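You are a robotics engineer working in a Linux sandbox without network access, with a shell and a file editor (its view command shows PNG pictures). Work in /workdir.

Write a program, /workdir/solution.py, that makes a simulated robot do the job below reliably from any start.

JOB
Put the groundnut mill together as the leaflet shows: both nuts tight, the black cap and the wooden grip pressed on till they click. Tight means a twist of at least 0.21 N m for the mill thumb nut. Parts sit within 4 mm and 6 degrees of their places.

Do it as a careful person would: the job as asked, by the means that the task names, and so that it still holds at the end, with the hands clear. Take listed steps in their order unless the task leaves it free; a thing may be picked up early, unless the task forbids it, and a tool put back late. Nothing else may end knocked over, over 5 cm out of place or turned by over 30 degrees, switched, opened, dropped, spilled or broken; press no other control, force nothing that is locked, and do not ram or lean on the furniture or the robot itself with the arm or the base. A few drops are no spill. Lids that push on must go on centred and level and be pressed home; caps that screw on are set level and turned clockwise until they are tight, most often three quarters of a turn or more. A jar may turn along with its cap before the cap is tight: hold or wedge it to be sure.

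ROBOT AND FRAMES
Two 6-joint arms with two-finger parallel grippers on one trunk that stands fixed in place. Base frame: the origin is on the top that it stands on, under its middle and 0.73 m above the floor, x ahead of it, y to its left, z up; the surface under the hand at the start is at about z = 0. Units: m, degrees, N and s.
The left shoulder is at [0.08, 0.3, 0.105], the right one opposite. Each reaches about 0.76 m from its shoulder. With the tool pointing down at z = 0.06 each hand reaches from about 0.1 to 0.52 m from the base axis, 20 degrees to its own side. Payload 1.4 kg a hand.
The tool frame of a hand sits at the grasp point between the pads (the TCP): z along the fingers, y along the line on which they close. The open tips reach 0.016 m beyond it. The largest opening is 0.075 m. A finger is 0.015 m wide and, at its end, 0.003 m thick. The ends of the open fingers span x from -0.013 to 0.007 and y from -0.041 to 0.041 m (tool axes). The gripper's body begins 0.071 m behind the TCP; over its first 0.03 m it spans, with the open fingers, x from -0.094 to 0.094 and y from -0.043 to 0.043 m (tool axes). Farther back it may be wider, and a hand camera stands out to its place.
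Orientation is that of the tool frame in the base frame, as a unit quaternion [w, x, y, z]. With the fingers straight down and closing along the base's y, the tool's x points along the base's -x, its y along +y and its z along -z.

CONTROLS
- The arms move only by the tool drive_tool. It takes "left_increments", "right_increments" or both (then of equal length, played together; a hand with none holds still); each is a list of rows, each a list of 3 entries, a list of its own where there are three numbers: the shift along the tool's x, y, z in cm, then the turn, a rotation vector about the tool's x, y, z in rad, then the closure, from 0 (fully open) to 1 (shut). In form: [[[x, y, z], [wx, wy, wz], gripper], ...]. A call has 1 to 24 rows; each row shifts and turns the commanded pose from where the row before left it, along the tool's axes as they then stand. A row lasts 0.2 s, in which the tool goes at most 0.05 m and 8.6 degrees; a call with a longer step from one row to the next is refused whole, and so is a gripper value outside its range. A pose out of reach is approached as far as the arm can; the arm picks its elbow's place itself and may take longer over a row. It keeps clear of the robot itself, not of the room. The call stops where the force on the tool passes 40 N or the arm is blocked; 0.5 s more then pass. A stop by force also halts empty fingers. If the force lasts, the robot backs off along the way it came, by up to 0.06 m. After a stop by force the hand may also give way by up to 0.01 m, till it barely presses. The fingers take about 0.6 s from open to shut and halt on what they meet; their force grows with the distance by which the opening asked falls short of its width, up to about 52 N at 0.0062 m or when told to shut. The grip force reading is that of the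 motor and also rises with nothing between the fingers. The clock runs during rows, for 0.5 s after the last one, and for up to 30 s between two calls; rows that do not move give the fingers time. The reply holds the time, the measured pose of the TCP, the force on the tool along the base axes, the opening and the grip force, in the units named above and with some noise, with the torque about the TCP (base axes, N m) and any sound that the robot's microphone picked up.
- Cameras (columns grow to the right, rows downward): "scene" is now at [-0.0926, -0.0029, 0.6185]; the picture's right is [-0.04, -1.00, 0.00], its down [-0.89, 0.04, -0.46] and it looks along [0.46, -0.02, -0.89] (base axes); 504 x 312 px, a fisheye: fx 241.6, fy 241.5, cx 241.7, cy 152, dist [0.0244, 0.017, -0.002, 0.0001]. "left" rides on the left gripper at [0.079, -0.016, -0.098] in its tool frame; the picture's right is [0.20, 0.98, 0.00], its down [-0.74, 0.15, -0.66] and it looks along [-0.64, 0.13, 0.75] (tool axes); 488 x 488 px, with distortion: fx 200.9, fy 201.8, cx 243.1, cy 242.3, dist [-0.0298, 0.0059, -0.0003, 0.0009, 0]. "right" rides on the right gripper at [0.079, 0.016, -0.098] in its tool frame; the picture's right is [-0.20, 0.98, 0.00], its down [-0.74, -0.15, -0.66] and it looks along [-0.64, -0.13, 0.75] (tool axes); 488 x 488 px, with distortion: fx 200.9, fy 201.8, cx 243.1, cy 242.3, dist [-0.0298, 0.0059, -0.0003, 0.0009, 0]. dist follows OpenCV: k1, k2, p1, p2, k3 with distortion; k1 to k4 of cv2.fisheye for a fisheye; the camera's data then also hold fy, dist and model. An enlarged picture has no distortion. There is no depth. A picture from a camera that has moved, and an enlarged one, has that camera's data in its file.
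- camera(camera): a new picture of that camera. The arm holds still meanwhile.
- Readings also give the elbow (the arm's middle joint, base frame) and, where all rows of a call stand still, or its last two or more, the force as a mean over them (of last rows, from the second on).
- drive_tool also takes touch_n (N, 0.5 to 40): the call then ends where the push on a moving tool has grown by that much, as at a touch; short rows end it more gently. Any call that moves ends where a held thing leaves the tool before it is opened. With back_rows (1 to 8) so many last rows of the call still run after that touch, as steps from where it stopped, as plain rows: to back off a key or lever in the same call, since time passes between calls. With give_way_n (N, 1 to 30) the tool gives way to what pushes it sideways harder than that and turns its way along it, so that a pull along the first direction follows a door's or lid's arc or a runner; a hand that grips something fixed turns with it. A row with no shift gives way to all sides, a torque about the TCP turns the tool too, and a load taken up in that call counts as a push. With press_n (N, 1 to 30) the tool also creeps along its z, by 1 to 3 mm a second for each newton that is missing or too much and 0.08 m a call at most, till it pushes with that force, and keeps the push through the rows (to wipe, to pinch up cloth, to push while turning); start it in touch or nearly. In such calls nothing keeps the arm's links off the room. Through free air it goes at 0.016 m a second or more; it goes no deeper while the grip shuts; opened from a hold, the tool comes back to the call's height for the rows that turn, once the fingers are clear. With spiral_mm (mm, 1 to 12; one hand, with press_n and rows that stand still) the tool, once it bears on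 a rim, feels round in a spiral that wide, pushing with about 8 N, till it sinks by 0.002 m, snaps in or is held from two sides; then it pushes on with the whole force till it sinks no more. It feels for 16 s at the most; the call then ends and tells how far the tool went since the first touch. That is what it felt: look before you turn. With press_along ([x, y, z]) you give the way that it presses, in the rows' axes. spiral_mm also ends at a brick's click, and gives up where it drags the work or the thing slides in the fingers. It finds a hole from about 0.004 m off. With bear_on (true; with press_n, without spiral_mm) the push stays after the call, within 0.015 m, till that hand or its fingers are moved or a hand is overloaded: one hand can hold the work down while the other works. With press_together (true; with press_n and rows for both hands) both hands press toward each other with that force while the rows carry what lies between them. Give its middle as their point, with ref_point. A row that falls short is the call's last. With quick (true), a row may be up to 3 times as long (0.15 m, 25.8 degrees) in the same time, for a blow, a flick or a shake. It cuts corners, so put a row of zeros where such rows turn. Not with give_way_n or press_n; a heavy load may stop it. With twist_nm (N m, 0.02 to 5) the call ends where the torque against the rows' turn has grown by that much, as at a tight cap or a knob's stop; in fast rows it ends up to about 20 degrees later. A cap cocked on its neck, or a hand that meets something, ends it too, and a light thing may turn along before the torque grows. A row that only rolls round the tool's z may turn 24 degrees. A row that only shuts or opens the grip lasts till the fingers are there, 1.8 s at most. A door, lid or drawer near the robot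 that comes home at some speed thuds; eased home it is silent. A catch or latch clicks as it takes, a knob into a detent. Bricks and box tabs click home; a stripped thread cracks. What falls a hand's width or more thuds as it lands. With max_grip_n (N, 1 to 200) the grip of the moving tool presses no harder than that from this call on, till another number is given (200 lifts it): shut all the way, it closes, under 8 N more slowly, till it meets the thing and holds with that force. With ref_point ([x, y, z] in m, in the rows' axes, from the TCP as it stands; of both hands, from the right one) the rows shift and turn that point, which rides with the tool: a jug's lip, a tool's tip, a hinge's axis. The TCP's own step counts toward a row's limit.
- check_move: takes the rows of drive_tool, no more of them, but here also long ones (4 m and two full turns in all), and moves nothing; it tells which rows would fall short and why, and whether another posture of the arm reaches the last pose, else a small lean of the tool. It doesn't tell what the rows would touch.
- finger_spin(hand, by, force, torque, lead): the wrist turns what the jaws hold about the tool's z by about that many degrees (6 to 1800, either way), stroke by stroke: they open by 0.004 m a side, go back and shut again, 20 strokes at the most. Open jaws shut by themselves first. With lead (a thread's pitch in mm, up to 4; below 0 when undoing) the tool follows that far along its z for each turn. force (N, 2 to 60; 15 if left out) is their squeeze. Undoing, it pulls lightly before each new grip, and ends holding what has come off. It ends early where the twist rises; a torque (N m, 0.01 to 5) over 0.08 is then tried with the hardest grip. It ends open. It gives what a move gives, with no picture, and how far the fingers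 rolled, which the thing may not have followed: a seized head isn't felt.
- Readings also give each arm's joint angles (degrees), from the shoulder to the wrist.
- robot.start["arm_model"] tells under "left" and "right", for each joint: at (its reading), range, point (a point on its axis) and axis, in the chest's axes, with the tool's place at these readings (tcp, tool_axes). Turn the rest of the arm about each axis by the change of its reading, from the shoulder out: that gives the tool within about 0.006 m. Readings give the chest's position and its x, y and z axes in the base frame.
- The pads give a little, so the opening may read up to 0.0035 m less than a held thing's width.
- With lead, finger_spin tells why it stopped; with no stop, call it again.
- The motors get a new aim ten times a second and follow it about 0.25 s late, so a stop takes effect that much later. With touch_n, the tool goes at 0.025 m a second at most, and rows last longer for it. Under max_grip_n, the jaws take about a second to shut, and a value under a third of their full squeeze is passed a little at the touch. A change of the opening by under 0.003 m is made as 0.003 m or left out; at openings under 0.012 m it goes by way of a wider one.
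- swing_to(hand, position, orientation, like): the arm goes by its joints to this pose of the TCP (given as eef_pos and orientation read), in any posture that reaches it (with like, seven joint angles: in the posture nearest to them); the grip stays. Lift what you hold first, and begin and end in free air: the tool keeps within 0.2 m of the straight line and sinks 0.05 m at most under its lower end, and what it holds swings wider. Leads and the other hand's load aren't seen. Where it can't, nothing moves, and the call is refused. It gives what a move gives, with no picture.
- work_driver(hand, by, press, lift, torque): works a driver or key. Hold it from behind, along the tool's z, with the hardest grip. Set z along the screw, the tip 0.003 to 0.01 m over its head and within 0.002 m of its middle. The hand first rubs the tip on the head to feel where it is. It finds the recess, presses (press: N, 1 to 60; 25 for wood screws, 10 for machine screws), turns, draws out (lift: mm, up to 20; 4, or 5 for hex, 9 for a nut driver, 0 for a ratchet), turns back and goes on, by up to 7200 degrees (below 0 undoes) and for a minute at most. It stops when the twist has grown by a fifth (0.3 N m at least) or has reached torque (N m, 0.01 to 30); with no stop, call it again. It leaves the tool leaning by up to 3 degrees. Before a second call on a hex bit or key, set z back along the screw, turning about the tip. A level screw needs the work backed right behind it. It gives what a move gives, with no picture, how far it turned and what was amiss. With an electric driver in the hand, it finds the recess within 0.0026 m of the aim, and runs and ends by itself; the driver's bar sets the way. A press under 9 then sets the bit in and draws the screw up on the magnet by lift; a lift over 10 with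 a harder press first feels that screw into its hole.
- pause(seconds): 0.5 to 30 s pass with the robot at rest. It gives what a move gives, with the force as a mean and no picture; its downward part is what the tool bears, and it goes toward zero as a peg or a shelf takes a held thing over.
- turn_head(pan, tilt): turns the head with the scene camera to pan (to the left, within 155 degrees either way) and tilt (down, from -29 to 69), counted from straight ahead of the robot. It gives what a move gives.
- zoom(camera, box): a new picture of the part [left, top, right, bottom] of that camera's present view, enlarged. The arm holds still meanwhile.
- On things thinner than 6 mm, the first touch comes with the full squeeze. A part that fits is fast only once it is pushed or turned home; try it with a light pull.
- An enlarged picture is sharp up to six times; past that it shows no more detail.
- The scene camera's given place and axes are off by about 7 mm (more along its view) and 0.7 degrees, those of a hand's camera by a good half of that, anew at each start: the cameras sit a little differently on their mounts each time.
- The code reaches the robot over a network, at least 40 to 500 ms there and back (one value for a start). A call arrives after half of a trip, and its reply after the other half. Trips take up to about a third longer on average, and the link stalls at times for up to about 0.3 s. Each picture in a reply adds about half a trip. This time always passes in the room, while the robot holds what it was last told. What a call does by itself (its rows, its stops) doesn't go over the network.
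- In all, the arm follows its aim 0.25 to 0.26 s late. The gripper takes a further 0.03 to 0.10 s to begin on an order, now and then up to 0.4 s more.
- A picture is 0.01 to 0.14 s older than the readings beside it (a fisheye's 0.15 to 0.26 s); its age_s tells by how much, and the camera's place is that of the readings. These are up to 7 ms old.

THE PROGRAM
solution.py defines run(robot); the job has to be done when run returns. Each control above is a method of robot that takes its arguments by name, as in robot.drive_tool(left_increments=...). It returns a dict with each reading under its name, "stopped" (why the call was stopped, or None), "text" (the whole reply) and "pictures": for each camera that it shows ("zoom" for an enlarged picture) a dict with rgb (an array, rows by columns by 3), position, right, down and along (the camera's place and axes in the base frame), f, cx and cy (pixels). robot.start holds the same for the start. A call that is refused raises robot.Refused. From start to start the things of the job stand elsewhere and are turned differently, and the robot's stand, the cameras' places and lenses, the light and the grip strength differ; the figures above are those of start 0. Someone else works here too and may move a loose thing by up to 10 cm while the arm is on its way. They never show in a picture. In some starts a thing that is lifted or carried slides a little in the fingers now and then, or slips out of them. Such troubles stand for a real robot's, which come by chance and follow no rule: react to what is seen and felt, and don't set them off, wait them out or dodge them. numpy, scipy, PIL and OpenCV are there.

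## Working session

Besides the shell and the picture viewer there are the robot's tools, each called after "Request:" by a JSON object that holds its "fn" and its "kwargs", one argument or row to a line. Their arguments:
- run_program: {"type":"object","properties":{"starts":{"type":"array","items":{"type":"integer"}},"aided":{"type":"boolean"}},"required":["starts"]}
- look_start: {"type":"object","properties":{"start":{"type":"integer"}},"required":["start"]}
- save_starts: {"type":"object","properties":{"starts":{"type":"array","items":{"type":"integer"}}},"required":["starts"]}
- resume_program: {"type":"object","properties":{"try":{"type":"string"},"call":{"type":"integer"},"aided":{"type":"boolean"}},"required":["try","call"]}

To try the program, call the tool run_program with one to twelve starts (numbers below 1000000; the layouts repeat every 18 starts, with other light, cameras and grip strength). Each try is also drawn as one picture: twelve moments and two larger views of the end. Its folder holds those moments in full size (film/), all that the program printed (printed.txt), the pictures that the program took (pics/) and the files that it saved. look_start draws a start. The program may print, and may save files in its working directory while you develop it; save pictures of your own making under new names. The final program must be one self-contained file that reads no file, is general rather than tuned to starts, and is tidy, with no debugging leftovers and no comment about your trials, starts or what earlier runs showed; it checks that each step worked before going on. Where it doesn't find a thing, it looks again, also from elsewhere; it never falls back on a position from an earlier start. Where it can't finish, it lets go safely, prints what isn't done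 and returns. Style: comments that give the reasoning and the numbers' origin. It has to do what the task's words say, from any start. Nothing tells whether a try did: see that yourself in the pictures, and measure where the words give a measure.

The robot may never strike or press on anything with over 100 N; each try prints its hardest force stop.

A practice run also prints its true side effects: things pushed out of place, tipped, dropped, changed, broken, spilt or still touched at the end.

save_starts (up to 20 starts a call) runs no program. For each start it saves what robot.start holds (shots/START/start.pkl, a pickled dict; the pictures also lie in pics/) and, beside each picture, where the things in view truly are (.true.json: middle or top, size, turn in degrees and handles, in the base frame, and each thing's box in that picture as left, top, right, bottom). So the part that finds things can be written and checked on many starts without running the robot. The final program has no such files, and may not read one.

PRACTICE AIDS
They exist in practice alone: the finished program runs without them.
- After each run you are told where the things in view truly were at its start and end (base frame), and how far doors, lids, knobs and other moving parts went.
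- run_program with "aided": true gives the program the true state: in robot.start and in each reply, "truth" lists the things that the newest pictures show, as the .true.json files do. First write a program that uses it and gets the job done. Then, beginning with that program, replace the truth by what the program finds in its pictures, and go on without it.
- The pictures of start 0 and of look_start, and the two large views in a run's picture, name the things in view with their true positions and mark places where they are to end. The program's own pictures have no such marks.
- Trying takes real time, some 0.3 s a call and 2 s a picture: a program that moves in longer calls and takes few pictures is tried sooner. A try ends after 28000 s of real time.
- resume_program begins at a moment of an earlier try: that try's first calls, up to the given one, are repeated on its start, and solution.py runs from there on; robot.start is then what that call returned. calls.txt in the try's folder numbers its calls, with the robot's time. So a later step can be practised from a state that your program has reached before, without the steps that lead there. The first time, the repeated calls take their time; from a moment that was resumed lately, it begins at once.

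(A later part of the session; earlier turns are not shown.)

```bash
cd /workdir/dev; cat p9_plan.py; sed -n 36,48p p8_table.py
```

```text
# ----------------------------------------------------------------------------
# Choosing the arm and the grasp with which to move a part.
# ----------------------------------------------------------------------------
class Move:
    """A part goes from `source` to `target` (its poses, each spun about its own axis to
    suit the grasp): onto its seat, which it enters turned by `twist`, or onto the table."""

    def __init__(self, merit, arm, grasp, source, target, twist=0.0, seat=None):
        self.merit, self.arm, self.grasp = merit, arm, grasp
        self.source, self.target, self.twist, self.seat = source, target, twist, seat

    def at(self, height, twist=0.0):
        """The part's pose over its target."""
        return shifted(self.target @ upright((0, 0, 0), twist), (height - self.target[2, 3]) * UP)


def approach(name, grasp, T):
    """The offset from which the hand goes straight to its grasp on a part at T."""
    tool = T @ grasp.tool
    if name == "spindle" and T[2, 2] > 0.9:
        return -0.045 * tool[:3, 2]
    if name == "hopper" and T[2, 2] > 0.9:
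        return 0.045 * T[:3, :3] @ grasp.up
    near = carry(T, KINDS[name].skin)
    near = near[np.linalg.norm((near - tool[:3, 3])[:, :2], axis=1) < 0.03]
    return UP * (near[:, 2].max() - tool[2, 3] + 0.035)


ENOUGH = 0.08  # the least merit with which a move is tried


def best_pair(picks, puts, grasps):
    """The grasp that serves best at both ends of a move, and its merit (None if none serves)."""
    both = np.minimum(picks, puts)
    merits = np.where(both > ENOUGH, both - [g.cost for g in grasps], -np.inf)
    i = int(np.argmax(merits + 0.2 * (picks + puts)))
    return i, merits[i] if both[i] > ENOUGH else None


class Planner(Table):
    def __init__(self, robot):
        super().__init__(robot)
        self.mishaps = []  # (arm, tool pose) wherever taking or seating a part has failed

    def wary(self, arm, tools, merits):
        """Marks down the merits of tool poses close to those that have failed; three failures rule one out."""
        for failed, T in self.mishaps:
            near = ((np.linalg.norm(tools[..., :3, 3] - T[:3, 3], axis=-1) < 0.02)
                    & (np.sum(tools[..., :3, :3] * T[:3, :3], (-2, -1)) > 1 + 2 * np.cos(14 * DEG)))
            merits = np.where(near & (failed is arm), 0.6 * np.minimum(merits, 0.3), merits)
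        return merits

    def pick_merits(self, space, arm, name, T, grasps):
        """For each grasp, how well the arm can take the part from T, and in which spin."""
        spun = alike(KINDS[name], T)
        tools = spun[None] @ np.array([g.start for g in grasps])[:, None]
        ways = np.zeros(tools.shape[:2] + (4, 3))
        for i, grasp in enumerate(grasps):
            way = T[:3, :3].T @ approach(name, grasp, T)
            ways[i] = np.array([0, 0.6, 1.3, 0])[:, None] * ((spun[:, :3, :3] @ way)[:, None] if T[2, 2] > 0.9
                                                           else T[:3, :3] @ way)
        ways[..., 3, 2] = 0.058
        tools = np.repeat(tools[:, :, None], 4, 2)
        tools[..., :3, 3] += ways
        merits = space.merit(arm, tools, [g.gap for g in grasps]).min(2)
        # Of equally good ways, the one with the wrist straightest; the closing line level.
        q = np.nan_to_num(arm.joints(tools[:, :, 0]))
        merits = merits - 0.1 * np.abs(q[..., 5]) - (T[2, 2] < 0.9) * np.abs(tools[:, :, 0, 2, 1]) * (merits > 0) * merits
        merits = self.wary(arm, tools[:, :, 0], merits)
        return merits.max(1), spun[merits.argmax(1)]

    def seat_merits(self, space, arm, seat, grasps):
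        """For each grasp, how well the arm can bring it to its seat,
        in which spin, and with which twist."""
        spun = alike(KINDS[seat.name], self.stand @ seat.place)
        heights = np.linspace(seat.top + 9 * MM, seat.release + 4 * MM, 4) - seat.height
        twists, astray = np.zeros(1), np.zeros(len(spun))
        if seat.name == "bridge":  # above the studs it is free to turn on the spindle
            twists = np.array([0, -15, 15, -30, 30]) * DEG
        if seat.name == "crank":  # it goes on in any of the hexagon's six ways, and is turned to its place later
            hexagon_yaw = yaw_of(self.fitted[SPINDLE].T) if len(self.fitted) > SPINDLE else 0.0
            astray = wrap(hexagon_yaw - yaw_of(spun[0]) + np.arange(6) * 60 * DEG)
            spun = np.array([spun[0] @ upright((0, 0, 0), a) for a in astray])
        ways = np.array([[[shifted(T @ upright((0, 0, 0), twist * (z == heights[0])), z * UP) for z in heights]
                          for twist in twists] for T in spun])
        paths = ways @ np.array([g.tool for g in grasps])[:, None, None, None]
        roll = np.nan_to_num(arm.joints(paths[..., -1, :, :]))[..., 5]
        merits = space.merit(arm, paths, [g.width + 8 * MM for g in grasps]).min(-1)
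        merits -= 0.1 * np.abs(roll) + 0.2 * np.abs(twists) + 0.15 * np.abs(astray)[:, None]
        merits = self.wary(arm, paths[..., 0, :, :], merits)
        spin, twist = np.divmod(merits.reshape(len(grasps), -1).argmax(1), len(twists))
        return merits.max((1, 2)), spun[spin], twists[twist]

    def space_at(self, arm, part, step):
        """The free space as it will be when the given step begins."""
        earlier = SEATS[len(self.fitted):step]
        return self.space(arm, [part] + [p for seat in earlier for p in self.named(seat.name)],
                          [Part(seat.name, self.stand @ seat.place) for seat in earlier])

    def seat_ways(self, part, step):
        """For each arm: the space at that step, the grasps with which it can seat the part, and how."""
        grasps, ways = np.array(grasps_for(part.name)), []
        for arm in self.arms:
            space = self.space_at(arm, part, step)
            merits, targets, twists = self.seat_merits(space, arm, SEATS[step], grasps)
            able = merits > ENOUGH
            if able.any():
                ways.append((arm, space, grasps[able], merits[able], targets[able], twists[able]))
        return ways

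    def direct_move(self, part, T, step, ways):
        """The best way to take a part from T straight to its seat, or None."""
        moves = []
        for arm, space, grasps, puts, targets, twists in ways:
            picks, sources = self.pick_merits(space, arm, part.name, T, grasps)
            i, merit = best_pair(picks, puts, grasps)
            if merit is not None:
                moves.append(Move(merit, arm, grasps[i], sources[i], targets[i], twists[i], SEATS[step]))
        return max(moves, key=lambda move: move.merit, default=None)

    def free_spots(self, part, rest):
        """Poses on clear table in the head's sight, those in easy reach of both arms first."""
        spots = grid((0.14, -0.28), (0.5, min(self.left_edge - 0.08, 0.4)), 0.03)
        things = np.vstack([carry(self.stand, STAND_SKIN), self.clutter]
                           + [carry(p.T, p.kind.skin) for p in self.loose if p is not part])
        room = cKDTree(things * [1, 1, 0]).query(spots)[0] - np.linalg.norm(
            (carry(rest, part.kind.corners) - carry(rest, part.kind.middle))[:, :2], axis=1).max() * (
            0.6 if part.name in ("crank", "bridge") else 1)
        eye = self.head.eye[:3, 3]
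        seen = np.isinf(first_hit(self.scene(part), eye, unit(spots - eye)))
        worth = np.minimum(room, 0.05) - 0.1 * np.linalg.norm(spots - [0.3, 0, 0], axis=1)
        chosen = []
        for spot in spots[np.argsort(-worth)][((room > 0.012) & seen)[np.argsort(-worth)]]:
            if all(length(spot - other) > 0.05 for other in chosen):
                chosen.append(spot)
        period = part.kind.period if rest[2, 2] ** 2 > 0.9 else 2 * np.pi
        rest, tree = shifted(rest, -carry(rest, part.kind.middle) * [1, 1, 0]), cKDTree(things * [1, 1, 0])
        poses = [upright(spot, yaw) @ rest for spot in chosen for yaw in np.arange(0, period + 1e-6, 30 * DEG)]
        return [T for T in poses if tree.query(carry(T, part.kind.skin) * [1, 1, 0])[0].min() > 0.012]

    def staging_move(self, part, step, ways):
        """The best way to set a part down where it can go on to its seat from, or None."""
        grasps, starts, best = np.array(grasps_for(part.name)), [], None
        for arm in self.arms:
            space = self.space(arm, [part])
            picks, sources = self.pick_merits(space, arm, part.name, part.T, grasps)
            able = np.argsort(-picks + [g.cost for g in grasps])[:min(np.sum(picks > ENOUGH), 40)]
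            if len(able):
                starts.append((arm, space, grasps[able], picks[able], sources[able]))
        for tried, T in enumerate(self.free_spots(part, rests_of(part.name)[0])):
            if not starts or best and best.merit > 0.9 - 0.01 * tried:
                break
            onward = self.direct_move(part, T, step, ways)
            for arm, space, some, picks, sources in starts * bool(onward):
                puts, targets = self.pick_merits(space, arm, part.name, T, [g.as_held(inverse(g.tool)) for g in some])
                i, merit = best_pair(picks, puts, some)
                if merit is not None:
                    merit = min(merit, onward.merit) + 0.2 * (merit + onward.merit)
                    if best is None or merit > best.merit:
                        best = Move(merit, arm, some[i], sources[i], targets[i])
        return best

    def choose_move(self, part, step):
        ways = self.seat_ways(part, step)
        direct = self.direct_move(part, part.T, step, ways)
        if direct and direct.merit > 0.3:
            return direct
        staging = self.staging_move(part, step, ways)
        if staging and (direct is None or staging.merit > direct.merit + 0.35):
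            return staging
        if direct is None:
            raise Trouble(f"no arm can bring the {part.name} from where it lies")
        return direct

    def best_pick(self, part, step):
        """The best way to take hold of a part where it is, when the given step begins."""
        grasps, moves = grasps_for(part.name), []
        for arm in self.arms:
            picks, sources = self.pick_merits(self.space_at(arm, part, step), arm, part.name, part.T, grasps)
            i = best_pair(picks, picks, grasps)[0]
            moves.append(Move(picks[i], arm, grasps[i], sources[i], sources[i]))
        return max(moves, key=lambda move: move.merit)

    def early_move(self):
        """A part that the growing mill would put out of reach, and a move that fetches it now (else None)."""
        for step in range(len(self.fitted) + 1, len(SEATS)):
            for part in self.named(SEATS[step].name):
                part.reach = part.reach or self.best_pick(part, step).merit
                if part.reach < 0.25 and self.best_pick(part, 0).merit > max(part.reach, ENOUGH) + 0.05:
                    move = self.staging_move(part, step, self.seat_ways(part, step))
                    if move:
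                        return part, move
        return None
DROOPING = SEATS[CRANK].place @ pose((0, 0, 0.9 * MM), spins(1, 2.6 * DEG))  # the crank in its play, under the cap

PARK = np.array([0, 130, 75, 40, 0, 0]) * DEG  # folded up and back, out of the head's view
BENCH = np.array([0.04, -0.45]), np.array([0.68, 0.62])  # all of the table that the arms reach
STAND_SKIN = skin_of(STAND, 4 * MM)


def tucking(arm):
    """The way from the parking pose to one in which the arm has turned its shoulder to the
    back. That makes room for the other hand at its foot. It turns inwards, standing nearly straight."""
    back = -170 * np.sign(arm.linkage.base[1])
    return [PARK] + list(np.array([[0, 100, 35, 0, 0, 0], [back, 100, 35, 0, 0, 0], [back, 90, 22, 0, 0, 0]]) * DEG)
```

```bash
cd /workdir/dev; cat pa_handle.py
```

```text
# ----------------------------------------------------------------------------
# Taking a part up, and putting it on its peg or on the table.
# ----------------------------------------------------------------------------
class Fitter(Planner):
    def take_hold(self, part, move):
        """Brings the hand to a part in stages, each aimed by a picture, and closes it."""
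        arm, grasp = move.arm, move.grasp
        self.bring_out(arm, part)
        part.T = move.source
        way = approach(part.name, grasp, part.T)
        self.travel(arm, shifted(part.T @ grasp.start, 1.3 * way), grasp.gap)
        self.sight(arm, part, rough=True)
        arm.settle(shifted(part.T @ grasp.start, 0.75 * way), within=2 * MM)
        self.sight(arm, part)
        stopped = arm.line(shifted(part.T @ grasp.start, 2 * MM * UP), touch_n=25)
        if stopped:
            raise Trouble(f"the fingers did not get to the {part.name}: {stopped}")
        self.sight(arm, part)
        arm.settle(part.T @ grasp.start, within=1 * MM)
        # Closing centres it and sets it square to the pads.
        T = inverse(arm.tool) @ part.T @ grasp.start @ inverse(grasp.tool)
        T[1, 3] -= carry(T, grasp.point)[1]
        if part.name != "hopper":
            T = turned_about(T, swing(T[:3, 2], T[:3, 2] * [1, 0, 1]), carry(T, grasp.point))
        hold = Hold(arm, part, grasp, T)
        arm.set_gap(0)
        for attempt in range(3):
            if arm.opening > grasp.width + 1 * MM:  # it has jammed askew; each new bite turns it further
                arm.set_gap(arm.opening + 5 * MM)
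                arm.set_gap(0)
        if hold.empty:
            raise Trouble(f"the fingers closed to {arm.opening / MM:.0f} mm on the {part.name}")
        self.hold = hold

    def take(self, part, move):
        try:
            self.take_hold(part, move)
        except Trouble:
            self.mishaps += [(move.arm, move.source @ move.grasp.start)] * (part in self.loose)
            raise
        stopped = move.arm.withdraw(0.058 * UP)
        self.see_hold()
        if stopped:
            raise Trouble(f"the {part.name} could not be lifted: {stopped}")

    def sight(self, arm, part, rough=False):
        """Corrects the arm's readings, and the part's turn, by how the hand's camera sees
        the part. The spindle is too slim for that; its holder serves instead."""
        mark = self.named("holder")[0] if part.name == "spindle" and part.T[2, 2] > 0.9 else part
        kind, reach = mark.kind, 0.032 if rough else 0.008  # in a new posture a hand is up to 25 mm off
        view = arm.look(around(np.vstack([carry(p.T, p.kind.corners) for p in (mark, part)]), reach))
        lean = 1.0 if kind.size > 0.025 else 0.5 if rough else 0.2  # a small part shows too little of its tilt
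        spread, guess, found = (0.4 * reach, np.array([lean, lean, 4]) * DEG), arm.tool, []
        for lean_by, yaw in [(0, 0), (-3, 0), (3, 0)] + [(0, a) for a in (-10, 10) if kind.period or mark.T[2, 2] < 0.9]:
            arm.is_at(turned_about(guess, lean_by * DEG * guess[:3, 1], mark.middle))
            view.eye = arm.tool @ arm.mount
            T, support = locate(view, kind.solids, turned_about(mark.T, yaw * DEG * UP, mark.middle),
                                self.scene(mark) + [arm.hand()], spread, reach, wide=rough)
            found.append((support - 0.05 * bool(found), T, arm.tool))
            if support > 0.55:
                break
        support, T, tool = max(found, key=lambda f: f[0])
        if support < (0.35 if rough else 0.3):
            arm.is_at(guess)
            self.loose = [p for p in self.loose if p not in (mark, part)]
            raise Trouble(f"the {mark.name} is not where it was")
        # The part rests level, so a tilt in the picture is the hand's.
        tilt, middle = swing(T[:3, :3] @ mark.T[2, :3], UP), carry(T, kind.middle)
        arm.is_at(shifted(turned_about(tool, tilt, middle), mark.middle - middle))
        arm.learn(6 * MM, 4 * DEG)
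        if kind.period or mark.T[2, 2] < 0.9:
            mark.T = turned_about(mark.T, UP * turn_of(T @ inverse(mark.T))[2], mark.middle)
        if mark is not part:
            view.eye = arm.tool @ arm.mount
            self.see_lean(view, part, [arm.hand()])

    def see_lean(self, view, spindle, others, upright_at=None):
        """Measures how the spindle leans in its bore. Its hexagon, whose turn is not known, is left out."""
        others = others + self.scene(spindle) + [(spindle.kind.solids[2:], spindle.T)]
        spindle.T = fit([view], spindle.kind.solids[:2], spindle.T, others,
                        (0.3 * MM, [0.8 * DEG, 0.8 * DEG, 1e-3]), upright_at, 3 * MM, np.array([0, 0, 0.015]))[0]

    def see_hold(self, views=None):
        """Measures how the part sits in the fingers."""
        hold = self.hold
        arm, kind, T, pivot = hold.arm, hold.part.kind, hold.T, hold.grasp.point
        if hold.empty:
            raise Trouble(f"the {kind.name} has slipped out of the fingers")
        views = [copy.copy(view) for view in views or [arm.look(around(carry(hold.pose, kind.corners), 6 * MM))]]
        for view in views:  # all this goes on in the tool's axes
            view.eye = inverse(arm.tool) @ view.eye
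        others = [(solids, inverse(arm.tool) @ T) for solids, T in [arm.hand()] + self.scene()]
        spread = (np.array([1.5, 0.7, 1.5]) * MM, np.array([2, 3, 2]) * DEG)
        seen, support, _ = fit(views, kind.solids, T, others, spread, hold.gripped, 2.5 * MM, pivot)
        if support < 0.45:  # it has slid between the pads or, unless its peg holds it upright, turned on them
            turns = [(0, a, 0) for a in (0, -6, 6, -12, 12, -20, 20, -30, 30)]
            turns += [a * T[:3, :3] @ unit(np.cross(pivot, UP)) for a in (-16, -8, 8, 16) if kind.name == "hopper"]
            starts = sorted((slide_to_edges(views[0], kind.solids, turned_about(T, np.multiply(by, DEG), hold.point(pivot)),
                                            others, 0.012) for by in turns[:1 if hold.threaded else None]),
                            key=lambda start: -start[1])
            spread = (np.array([8, 1, 8]) * MM, spread[1] if hold.threaded else np.array([5, 20, 5]) * DEG)
            for start, _ in starts[:3]:
                other = fit(views, kind.solids, start, others, spread, T, 3 * MM, pivot)
                if other[1] > support + 0.08:
                    seen, support, _ = other
        if not kind.period:  # a round part's spin does not show
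            seen = pose(seen[:3, 3], turn(swing(T[:3, 2], seen[:3, 2])) @ T[:3, :3])
        hold.T, slid = seen, inverse(hold.gripped) @ seen
        if support > 0.45 and (length(carry(slid, pivot) - pivot) > 2.5 * MM or length(turn_of(slid)) > 5 * DEG):
            hold.gripped = seen

    def put_down(self, target):
        """Sets the held part on the table. If it has swung far round in the fingers,
        the hand comes down as it took it, and the table swings it back."""
        hold, arm = self.hold, self.hold.arm
        self.travel(arm, shifted(self.setting_down(target), 0.035 * UP))
        self.see_hold()
        arm.settle(shifted(self.setting_down(target), 0.02 * UP), within=3 * MM)
        arm.line(shifted(target @ self.hold.as_on_table().tool, -3 * MM * UP), 0.025, touch_n=20)
        arm.set_gap(hold.grasp.gap)
        hold.part.T, hold.part.reach, self.hold = target, 1.0, None
        arm.withdraw(approach(hold.part.name, hold.grasp, target))

    def set_aside(self, *wished):
        """Sets the held part down at the first of some poses that the hand can bring it to, or else on any free spot."""
        hold = self.hold
        space, grasps = self.space(hold.arm), [hold.as_on_table()]
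        for T in list(wished) + self.free_spots(hold.part, wished[-1]):
            (merit,), (target,) = self.pick_merits(space, hold.arm, hold.part.name, T, grasps)
            if merit > -0.1:
                return self.put_down(target)
        raise Trouble(f"there is nowhere to put the {hold.part.name} down")

    def setting_down(self, target):
        """The tool's pose as the held part first touches the table on its way to a target."""
        tool = target @ self.hold.as_on_table().tool
        return shifted(tool, -carry(tool @ self.hold.T, self.hold.part.kind.skin)[:, 2].min() * UP)

    # ---- putting on

    def see_peg(self, view, seat):
        """How far the top of the peg that takes a part is from where it should be. Seen in
        the same picture as the part, it makes up for what the bearings are off as well."""
        others = [self.hold.arm.hand()] + self.load()
        if seat.name == "nut":
            stud = STAND[6 if seat.place[0, 3] > 0 else 4]
            others += [([s for s in STAND if s is not stud], self.stand)] + self.scene()[1:]
            return (fit([view], [stud], self.stand, others, (np.array([1.5, 1.5, 0.7]) * MM, 1e-3))[0] - self.stand)[:3, 3]
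        if seat.name == "grip":
            crank, pin = self.fitted[CRANK], [PIN * MM, 0, 0.041]
            crank.T = max((fit([view], crank.kind.solids, start, self.scene(crank) + others,
                               (0.8 * MM, np.array([1, 1, 4]) * DEG), self.stand @ DROOPING, pivot=np.zeros(3))
                           for start in (crank.T, self.stand @ DROOPING)), key=lambda f: f[1])[0]
            return carry(crank.T, pin) - carry(self.stand @ SEATS[CRANK].place, pin)
        spindle = self.fitted[SPINDLE]
        self.see_lean(view, spindle, others, upright(self.stand[:3, 3] + SEATS[SPINDLE].height * UP, yaw_of(spindle.T)))
        return carry(spindle.T, [0, 0, 0.187]) - self.stand[:3, 3] - TIP * MM * UP

    def observe(self, seat=None):
        """One picture tells where the held part is over the stand, or over the peg of a seat. Returns its pose."""
        arm = self.hold.arm
        views = [self.get_bearings(arm)]
        if self.hold.part.name == "spindle":  # its tip hangs far below the pads; a second eye gives its depth
            views.append(self.head_view(carry(self.hold.pose, [[0, 0, 0], [0, 0, 0.1]])))
        self.see_hold(views)
        if seat:
            arm.is_at(shifted(arm.tool, -self.see_peg(views[0], seat)))
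        return self.hold.pose

    def line_up(self, goal, mouths, peg):
        """Brings the held part to a pose, by eye, above all its points `mouths`.
        The arm scatters by most of a millimetre from one move to the next."""
        hold = self.hold
        for attempt in range(6):
            T = self.observe(peg)
            miss = np.linalg.norm((carry(goal, mouths) - carry(T, mouths)) * [1, 1, 0.5], axis=1).max()
            if miss < (1.3 + 0.2 * attempt + 0.2 * (len(mouths) - 1)) * MM and angle_between(T[:3, 2], UP) < 1.5 * DEG:
                return
            hold.arm.settle(hold.tool_for(goal), hold.point(mouths.mean(0)))

    def pass_gate(self, goal, mouths, peg):
        """Starts the held part on a peg; `goal` is its pose as the two just meet. A nudge too
        short to build up a harmful force tries the way, and a picture tells whether it has sunk."""
        arm = self.hold.arm
        for x, y in ((0, 0), (0, 0), (1, 0), (-1, 0), (0, 1), (0, -1)):
            self.line_up(shifted(goal, np.array([1.5 * x, 1.5 * y, 3]) * MM), mouths, peg)
            point, down = self.hold.point(mouths.mean(0)), 0
            for depth in (11 * MM, 4 * MM):
                arm.nudge(point, -depth * UP, 3)
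                down, sunk = down + depth, goal[2, 3] - self.observe(peg)[2, 3]
                if sunk > 3.5 * MM:
                    self.hold.threaded = True
                    return
                if sunk < 1 * MM:
                    break
            arm.nudge(point, down * UP, 2)
        raise Trouble(f"the {self.hold.part.name} does not go on")

    def start_on(self, move):
        """Takes the held part to the mill and through its gates."""
        hold, arm, seat = self.hold, move.arm, move.seat
        self.bring_out(arm)
        self.travel(arm, hold.tool_for(move.at(seat.top + 15 * MM, move.twist)))
        for height, mouths in seat.gates:
            twist = move.twist if height == seat.top else 0.0
            if self.observe()[2, 3] - height > 0.025:
                arm.line(hold.tool_for(move.at(height + 6 * MM, twist)), touch_n=15)
            else:
                arm.settle(hold.tool_for(move.at(height + 4 * MM, twist)), hold.point(mouths.mean(0)))
            self.pass_gate(move.at(height, twist), mouths, seat if len(mouths) == 1 and height > 0.1 else None)

    def lower(self, goal, tries=4):
        """Lowers the held part along its peg. Returns whether it has got to the goal.
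        Where it binds, it is lifted a little and straightened first."""
        hold = self.hold
        for attempt in range(tries):
            if attempt:
                hold.arm.line(hold.tool_for(shifted(goal, (short + 2 * MM) * UP)))
                self.observe()
            hold.arm.line(hold.tool_for(goal), 0.025, touch_n=12 + 4 * attempt)
            short = self.observe()[2, 3] - goal[2, 3]
            if short < 3.5 * MM:
                return True
        return False

    def let_go(self, move):
        """Opens the hand and lifts it clear of the mill."""
        arm, seat, grasp, part = move.arm, move.seat, self.hold.grasp, self.hold.part
        roomy = self.space(arm).clearance(arm, arm.q[None], grasp.gap)[0] > 5 * MM
        arm.set_gap(grasp.gap if roomy else grasp.width + 10 * MM)
        part.fall = max(self.hold.pose[2, 3], seat.release) - seat.height
        part.T, self.hold = move.at(seat.height), None
        if part in self.loose:
            self.loose.remove(part)
            self.fitted.append(part)
        arm.withdraw(UP * max(seat.top + 0.012 - seat.height - part.fall, 0.02))

    def rise_of(self, arm, part, highest):
        """Measures how far above its seat a part has come to rest, up to `highest`."""
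        self.vantage(arm, 0.02)
        view = self.get_bearings(arm, also=[(part.kind.solids, shifted(part.T, highest * UP))])
        others = self.scene(part) + [arm.hand()]
        fits = [fit([view], part.kind.solids, shifted(part.T, rise * UP), others, ([2 * MM, 2 * MM, 4 * MM], 1 * DEG),
                    reach=3 * MM, pivot=np.zeros(3)) for rise in np.arange(0, highest + 0.006, 0.006)]
        # A part that was felt to go down has to show clearly that it has not.
        T = max(fits, key=lambda f: f[1] + 0.1 * (f is fits[0]))[0]
        return T[2, 3] - part.T[2, 3]

    def back_off(self):
        """Takes each hand into free air: straight up, or if it is empty and that is better, backwards."""
        for arm in (arm for arm in self.arms if not is_parked(arm) and self.stand is not None):
            load, space, paths = self.load_points(arm), self.space(arm), []
            if load is None and arm.gap < arm.opening + MM:
                arm.set_gap(arm.opening + 12 * MM)
            for way in [UP] + [-arm.tool[:3, 2]] * (load is None):
                path = arm.joints([shifted(arm.tool, far * way) for far in np.arange(0, 0.2, 0.01)])
                path = path[:max(np.argmin(np.r_[arm.linkage.slack(path), -1] > 0), 1)]
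                room = space.clearance(arm, path, arm.opening, load)
                count = np.argmax(room > 0.012) + 1 if room.max() > 0.012 else len(path)
                paths.append((np.minimum(room[:count] - 0.004, 0).sum() + min(room.max(), 0.012), path[1:count]))
            path = max(paths, key=lambda p: p[0])[1]
            if len(path):
                arm.follow(path)
        if self.hold:
            self.hold.threaded = False
```

```bash
cd /workdir/dev; cat pb_job.py
```

```text
# ----------------------------------------------------------------------------
# The job: the leaflet's steps, with the nuts, the crank, the cap and the grip.
# ----------------------------------------------------------------------------
PITCH = 1.25 * MM  # of the M8 studs
SWIVEL = 7 * DEG  # a row's turn
ON_PIN = pose((PIN * MM, 0, 15.3 * MM))  # where the grip rests on the crank until it is pressed


class Assembler(Fitter):
    def begin(self):
        """Folds the arms away, sets the hands' cameras right and surveys the table."""
        for arm in self.arms:
            self.travel(arm, pose([0.33, arm.tool[1, 3], 0.3], hand_axes(0, 50 * DEG)))
            self.park(arm)
            arm.find_mount()
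        self.robot.turn_head(pan=8, tilt=54)
        self.head = View(self.robot.camera(camera="scene")["pictures"]["scene"])
        self.survey()

    def persist(self, action, *details, tries=6):
        """Tries an action until it works, getting the hands free after each mishap."""
        for attempt in range(tries):
            try:
                return action(*details)
            except Exception as trouble:  # a refused call or a fit gone astray is met in the same way
                print("Mishap:", trouble)
                self.forget_lost_part()
                self.back_off()
                if attempt == tries - 1:
                    raise

    def forget_lost_part(self):
        """A part that slips out on its peg slides down it; any other has to be looked for."""
        if self.hold and self.hold.empty and self.hold.threaded:
            self.let_go(self.move)
        elif self.hold and self.hold.empty:
            self.loose, self.hold = [p for p in self.loose if p is not self.hold.part], None

    def do_step(self, step):
        seat = SEATS[step]
        self.persist(self.fetch_early)
        self.persist(self.bring, step, tries=10)
        self.persist(self.check_seated, step, tries=4)
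        if seat.name == "spindle" and any(self.missing(later.name) for later in SEATS[step + 1:]):
            self.persist(self.survey)  # in its holder it may have hidden something
        if seat.name == "nut":
            self.persist(self.tighten, self.fitted[step], seat, tries=3)
        if seat.name == "collar":
            self.persist(self.see_hexagon, tries=3)
        if seat.name == "grip":
            self.persist(self.squeeze, tries=4)
            self.persist(self.turn_crank, tries=3)
        if step >= CAP:
            self.persist(self.check_cap, tries=3)

    def fetch_early(self):
        if self.hold:
            self.resume_move()
        for part, self.move in iter(self.early_move, None):
            self.failures = 0
            self.take(part, self.move)
            self.resume_move()

    def bring(self, step):
        """Brings a part to its seat, by way of the table if no one grasp serves at both ends."""
        name = SEATS[step].name
        while len(self.fitted) == step:
            if self.hold:
                self.resume_move()
                continue
            if name == "grip":
                self.turn_crank()
            if not self.named(name):
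                self.survey()
            if not self.named(name):
                raise Trouble(f"the {name} does not show")
            part = self.named(name)[0]
            self.move, self.failures = self.choose_move(part, step), 0
            self.take(part, self.move)

    def resume_move(self):
        """Ends the move of the held part, planned anew from how it now sits in the fingers. If it cannot
        get to its seat so, or that keeps failing, it is set down to be taken anew; the spindle would topple."""
        hold, move, self.failures = self.hold, self.move, self.failures + 1
        if not move.seat:
            return self.set_aside(*[move.target, move.source][self.failures > 2:])
        (merit,), (move.target,), (move.twist,) = self.seat_merits(
            self.space(hold.arm), hold.arm, move.seat, [hold.grasp.as_held(hold.T)])
        if hold.part.name != "spindle" and (merit < -0.1 or self.failures > 2):
            return self.set_aside(move.source)
        try:
            self.start_on(move)
            self.send_home(move)
        except Trouble:
            self.mishaps.append((hold.arm, hold.tool_for(move.at(move.seat.top + 9 * MM, move.twist))))
            raise

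    def send_home(self, move):
        seat = move.seat
        if seat.name == "crank":
            self.engage(move)
        elif not self.lower(move.at(seat.release)):
            raise Trouble(f"the {seat.name} binds on its way down")
        if seat.name == "cap":
            self.press()
        self.let_go(move)

    def check_seated(self, step):
        part, seat = self.fitted[step], SEATS[step]
        rise = self.rise_of(self.arm_out(), part, part.fall + 0.006)
        if rise > (11 if seat.name == "nut" else 4) * MM:  # a nut rests 7.5 mm up, where its thread begins
            self.reseat(step, rise)
            raise Trouble(f"the {seat.name} had stuck {rise / MM:.0f} mm above its place")

    def arm_out(self):
        """The arm that is out; one is brought out if both are parked."""
        arm = min(self.arms, key=is_parked)
        if is_parked(arm) or arm.at_mill is None:
            self.bring_out(arm)
        return arm

    def reseat(self, step, rise=0.0):
        """Takes hold of a part that is on its peg but not home, and sends it home."""
        part, seat = self.fitted[step], SEATS[step]
        home, part.T = part.T, shifted(part.T, rise * UP)
        move = self.best_pick(part, 0)
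        move.seat = seat
        try:
            if move.merit < ENOUGH:
                raise Trouble(f"no hand gets at the {seat.name} on the mill")
            self.take_hold(part, move)
            self.hold.threaded = True
            self.observe()
            self.send_home(move)
        finally:
            if self.hold:
                self.let_go(move)
            part.T = home

    # ---- the nuts

    def widest_swivel(self, nut):
        """The arm and the tool poses, a row apart and clockwise, with which the nut
        can be turned farthest in one stroke. No arm can point straight down this high
        up, so the tilted hand swivels round the stud, where finger_spin would roll it."""
        best = None, []
        for arm in self.arms:
            space = self.space(arm, [nut])
            ahead = np.arctan2(*(nut.T[:2, 3] - arm.linkage.base[:2])[::-1])
            spun = np.array([upright(nut.T[:3, 3], ahead + a) for a in np.arange(17, -18, -1) * SWIVEL])
            for tilt in (30, 24, 18, 12):
                tools = spun @ Grasp((0, 0, 13), 0, tilt, 29.2, depth=7).tool
                able = space.merit(arm, lifted(tools, [0, 8 * MM, 35 * MM]), 0.044).min(1) > 0.15
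                runs = np.split(np.arange(len(tools)), np.flatnonzero(np.diff(able)) + 1)
                run = max((run for run in runs if able[run[0]]), key=len, default=[])[:19]
                if len(run) > len(best[1]):
                    best = arm, tools[run]
        if len(best[1]) < 8:
            raise Trouble("no arm has room to turn the nut")
        return best

    def tighten(self, nut, seat):
        """Screws a nut down, stroke by stroke, and then twists it tight."""
        arm, tools = self.widest_swivel(nut)
        self.bring_out(arm)
        rise, at, gap = self.rise_of(arm, nut, 8 * MM), len(tools) // 2, 0.044
        self.travel(arm, shifted(tools[at], (rise + 0.03) * UP), gap)
        for above in (0.012, 0.0):
            self.get_bearings(arm)
            arm.settle(shifted(tools[at], (rise + above) * UP))
        self.get_bearings(arm)
        sag, firm, turned = arm.sag, 0, 0.0
        while firm < 3:
            if turned > 2 * np.pi * 10:  # six turns take it down
                raise Trouble("the nut does not get tight")
            path = lifted(tools, [rise])[:, 0]
            arm.through(path[at::-1], gap=gap, sag=sag)
            arm.settle(path[0], within=1.5 * MM)
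            sag = arm.sag
            if firm:
                # The arm overruns a stop and then pulls the nut back, so the last twists are slow.
                path = [turned_about(path[0], -a * UP, nut.T[:3, 3]) for a in np.arange(0, 45, 2) * DEG]
            stopped = arm.through(path[1:], gap=0, twist_nm=0.45 if firm else 0.25)
            angle = -turn_of(arm.tool @ inverse(tools[0]))[2]
            at, turned = int(np.clip(round(angle / SWIVEL), 0, len(tools) - 1)), turned + max(angle, SWIVEL)
            rise = max(rise - PITCH * angle / (2 * np.pi), 0)
            # It is tight when two slow twists running are stopped, the second almost at once.
            firm = 0 if not stopped else firm + 1 if firm < 2 or angle < 12 * DEG else firm
        arm.set_gap(gap)
        arm.withdraw(0.04 * UP)
        if self.rise_of(arm, nut, 8 * MM) > 3 * MM:
            raise Trouble("the nut is hard to turn before it is down")

    # ---- the crank

    def see_hexagon(self):
        """Measures how the spindle's hexagon is turned."""
        arm, spindle = self.arm_out(), self.fitted[SPINDLE]
        view = arm.look(around(carry(spindle.T, [[0, 0, 0.175]]), 0.016))
        others = self.scene(spindle) + [arm.hand()]
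        fits = [fit([view], spindle.kind.solids[1:], upright(spindle.T[:3, 3], yaw), others,
                    (1.5 * MM, np.array([0.2, 0.2, 4]) * DEG), reach=1.5 * MM) for yaw in np.arange(0, 60, 5) * DEG]
        spindle.T = upright(spindle.T[:3, 3], yaw_of(max(fits, key=lambda f: f[1])[0]))

    def engage(self, move):
        """Lowers the crank over the hexagon, feeling for it to either side if it does not go at once."""
        hold, arm = self.hold, move.arm
        for twist in np.array([0, 8, -8, 16, -16, 24, -24]) * DEG:
            if twist:
                arm.line(hold.tool_for(move.at(TIP * MM - 7 * MM, twist)))
                self.observe()
            if self.lower(move.at(move.seat.release, twist), tries=1):
                move.target = upright(move.target[:3, 3], yaw_of(hold.pose))
                return
            arm.nudge(hold.point(), 6 * MM * UP)
        raise Trouble("the crank does not go over the hexagon")

    @property
    def astray(self):
        """How far the crank is turned from its place."""
        return wrap(yaw_of(self.fitted[CRANK].T) - yaw_of(self.stand @ DROOPING))

    def see_handle(self, arm):
        """Measures how the crank, with its grip if that is on, is turned and droops. Returns its pose."""
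        crank, grips = self.fitted[CRANK], self.fitted[GRIP:]
        handle = crank.kind.solids + [Placed(grip.kind.solids, ON_PIN) for grip in grips]
        self.get_bearings(arm)
        for turns in ((0, -6, 6), range(-180, 180, 8)):
            starts = [crank.T] + [self.stand @ upright((0, 0, 0), self.astray + a * DEG) @ DROOPING for a in turns]
            view = arm.look(around(np.vstack([carry(T, hull_of(handle[2:])) for T in starts]), 0.012))
            T, support = max((locate(view, handle, start, self.scene(crank, *grips) + [arm.hand()],
                                     (2 * MM, np.array([1, 1, 3]) * DEG), 6 * MM, np.zeros(3))
                              for start in starts), key=lambda f: f[1])
            if support > 0.38:
                crank.T = T
                for grip in grips:
                    grip.T = T @ ON_PIN
                return T
        raise Trouble("the crank does not show")

    def best_fork(self, height, width):
        """The arm and the tool poses that lead the crank's end farthest towards its place, with the
        fingers at `height` on either side of it. They need not turn with it within 50 degrees."""
        crank, best = self.fitted[CRANK], (0, None, None)
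        # It trails the fingers by its play of 2 mm, so they go that much farther.
        yaws = yaw_of(crank.T) - np.linspace(0, self.astray + np.sign(self.astray) * 2 / PIN,
                                             int(abs(self.astray) / (4 * DEG)) + 2)
        ends = [carry(turned_about(crank.T, (yaw - yaws[0]) * UP, crank.T[:3, 3]), [PIN * MM, 0, height * MM]) for yaw in yaws]
        for arm in self.arms:
            space = self.space(arm, [crank] + self.fitted[GRIP:])
            for heading, tilt in np.ndindex(24, 5):
                fork = Grasp((0, 0, 0), 15 * heading, 22 + 8 * tilt, width, floor=-12)
                tools, square = np.array([shifted(fork.tool, end) for end in ends]), np.abs(np.cos(yaws - 15 * heading * DEG))
                merits = np.where(square > 0.64, space.merit(arm, lifted(tools, [0, 0.03]), fork.gap).min(1), 0)
                count = np.argmin(np.r_[merits, 0] > ENOUGH)
                if count > 1:
                    worth = count + 0.4 * merits[:count].min() + 0.4 * square[count - 1] + 0.1 * (not is_parked(arm)) - fork.cost
                    best = max(best, (worth, arm, tools[:count]), key=lambda b: b[0])
        if best[1] is None:
            raise Trouble("no hand gets at the crank's end")
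        return best[1:]

    def turn_crank(self):
        """Turns the crank to its place. Its pin, or the grip's bulge, rides loosely between
        the fingers: squeezed, it would make the crank a lever that prises off the cap."""
        height, width = (57, 28.4) if self.fitted[GRIP:] else (32, 8)
        for stroke in range(6):
            arm = self.arm_out()
            self.vantage(arm, 0.02)
            self.see_handle(arm)
            if abs(self.astray) < 2.5 * DEG:
                return
            arm, tools = self.best_fork(height, width)
            self.bring_out(arm)
            self.travel(arm, shifted(tools[0], 0.035 * UP), (width + 22) * MM)
            for above in (0.018, 0.0):
                self.get_bearings(arm)
                arm.settle(shifted(tools[0], above * UP))
            self.get_bearings(arm)
            arm.settle(tools[0])
            arm.through(tools[1:], gap=(width + 4.5) * MM, touch_n=20)
            hub = self.fitted[CRANK].T[:3, 3]
            turned = swing(*((T[:3, 3] - hub) * [1, 1, 0] for T in (tools[0], arm.tool)))
            for part in [self.fitted[CRANK]] + self.fitted[GRIP:]:
                part.T = turned_about(part.T, turned, hub)
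            arm.set_gap((width + 22) * MM)
            arm.withdraw(0.035 * UP)
        raise Trouble("the crank does not stay in its place")

    # ---- the cap and the grip

    def check_cap(self):
        """Presses the cap on anew if it has not clicked, or has been heard to pop off since."""
        cap = self.fitted[CAP]
        cap.clicked &= "pop" not in self.sounds
        if not cap.clicked:
            self.reseat(CAP)

    def press(self):
        """Presses the held cap down until it snaps home, and takes the force off again.
        The arm stops itself at 40 N; a steeper rise carries it a little past that."""
        arm, point, relaxed = self.hold.arm, self.hold.point(), self.hold.arm.aim
        self.sounds.clear()
        for pace in (1, 2, 3):
            for _ in range(15 // pace):
                if arm.nudge(point, -2 * MM * pace * UP, 2, force=3.5 * pace) or "snap" in self.sounds:
                    break
            arm.send(np.linspace(arm.aim, relaxed, 5))
            if "snap" in self.sounds:
                self.hold.part.clicked = True
                return
            self.observe()
        raise Trouble("the cap does not click")

    def best_clamp(self):
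        """The arm, and the tool's pose on the crank, with one open finger under the crank's end and the
        other over the grip. Coming along the crank is best: a chance touch then does not turn it."""
        crank = self.fitted[CRANK]
        clamps = [Grasp((PIN, 0, 35.6), 180 + h, 90, 71, depth=10, slant=s, cost=abs(h) / 100)
                  for h in range(-80, 81, 10) for s in (-90, 90)]
        tools = np.array([[crank.T @ c.tool @ pose((0, 0, -back)) for back in (0.008, 0.03, 0.06)] for c in clamps])
        merits = np.array([self.space(arm, [crank, self.fitted[GRIP]]).merit(arm, tools, WIDEST).min(1)
                           for arm in self.arms])
        if merits.max() < ENOUGH:
            raise Trouble("no hand gets round the crank and its grip")
        merits = np.where(merits >= ENOUGH, np.minimum(merits, 0.4) - [c.cost for c in clamps], -np.inf)
        arm, clamp = np.unravel_index(np.argmax(merits), merits.shape)
        return self.arms[arm], clamps[clamp].tool

    def squeeze(self):
        """Presses the grip home between the jaws. Pushing down on it instead would make
        the crank a lever that prises off the cap. The two just fit into the open jaws."""
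        self.turn_crank()
        arm, clamp = self.best_clamp()
        tips = np.array([3, 0, 16]) * MM
        self.bring_out(arm)
        self.travel(arm, self.fitted[CRANK].T @ clamp @ pose((0, 0, -0.06)), WIDEST)
        for back in (0.04, 0.028):
            arm.settle(self.see_handle(arm) @ clamp @ pose((0, 0, -back)), tips)
        for attempt in range(12):
            miss, forward = carry(self.see_handle(arm) @ clamp, tips) - carry(arm.tool, tips), arm.tool[:3, 2]
            ahead = miss @ forward
            if length(miss) < 2.5 * MM:
                break
            # With under 2 mm to spare above and below, the jaws go on only while they are at the right height.
            going = min(ahead, 10 * MM) if abs(miss @ arm.tool[:3, 1]) < 1.2 * MM or ahead < 12 * MM else 0
            arm.nudge(tips, miss + (going - ahead) * forward, 2)
        else:
            raise Trouble("the jaws do not get round the crank and its grip")
        heard = len(self.sounds)
        for attempt in range(3):
            if "snap" not in self.sounds[heard:]:
                arm.set_gap(WIDEST)
                arm.set_gap(0)
        # While it is held, the crank is set straight along the bridge.
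        end = [PIN * MM, 0, 0]
        arm.nudge(tips, (carry(self.stand @ DROOPING, end) - carry(self.see_handle(arm), end)) * [1, 1, 0], 2)
        arm.set_gap(WIDEST)
        arm.nudge(tips, -0.045 * arm.tool[:3, 2], 6)
        if "snap" not in self.sounds[heard:]:
            raise Trouble("the grip does not click")
```

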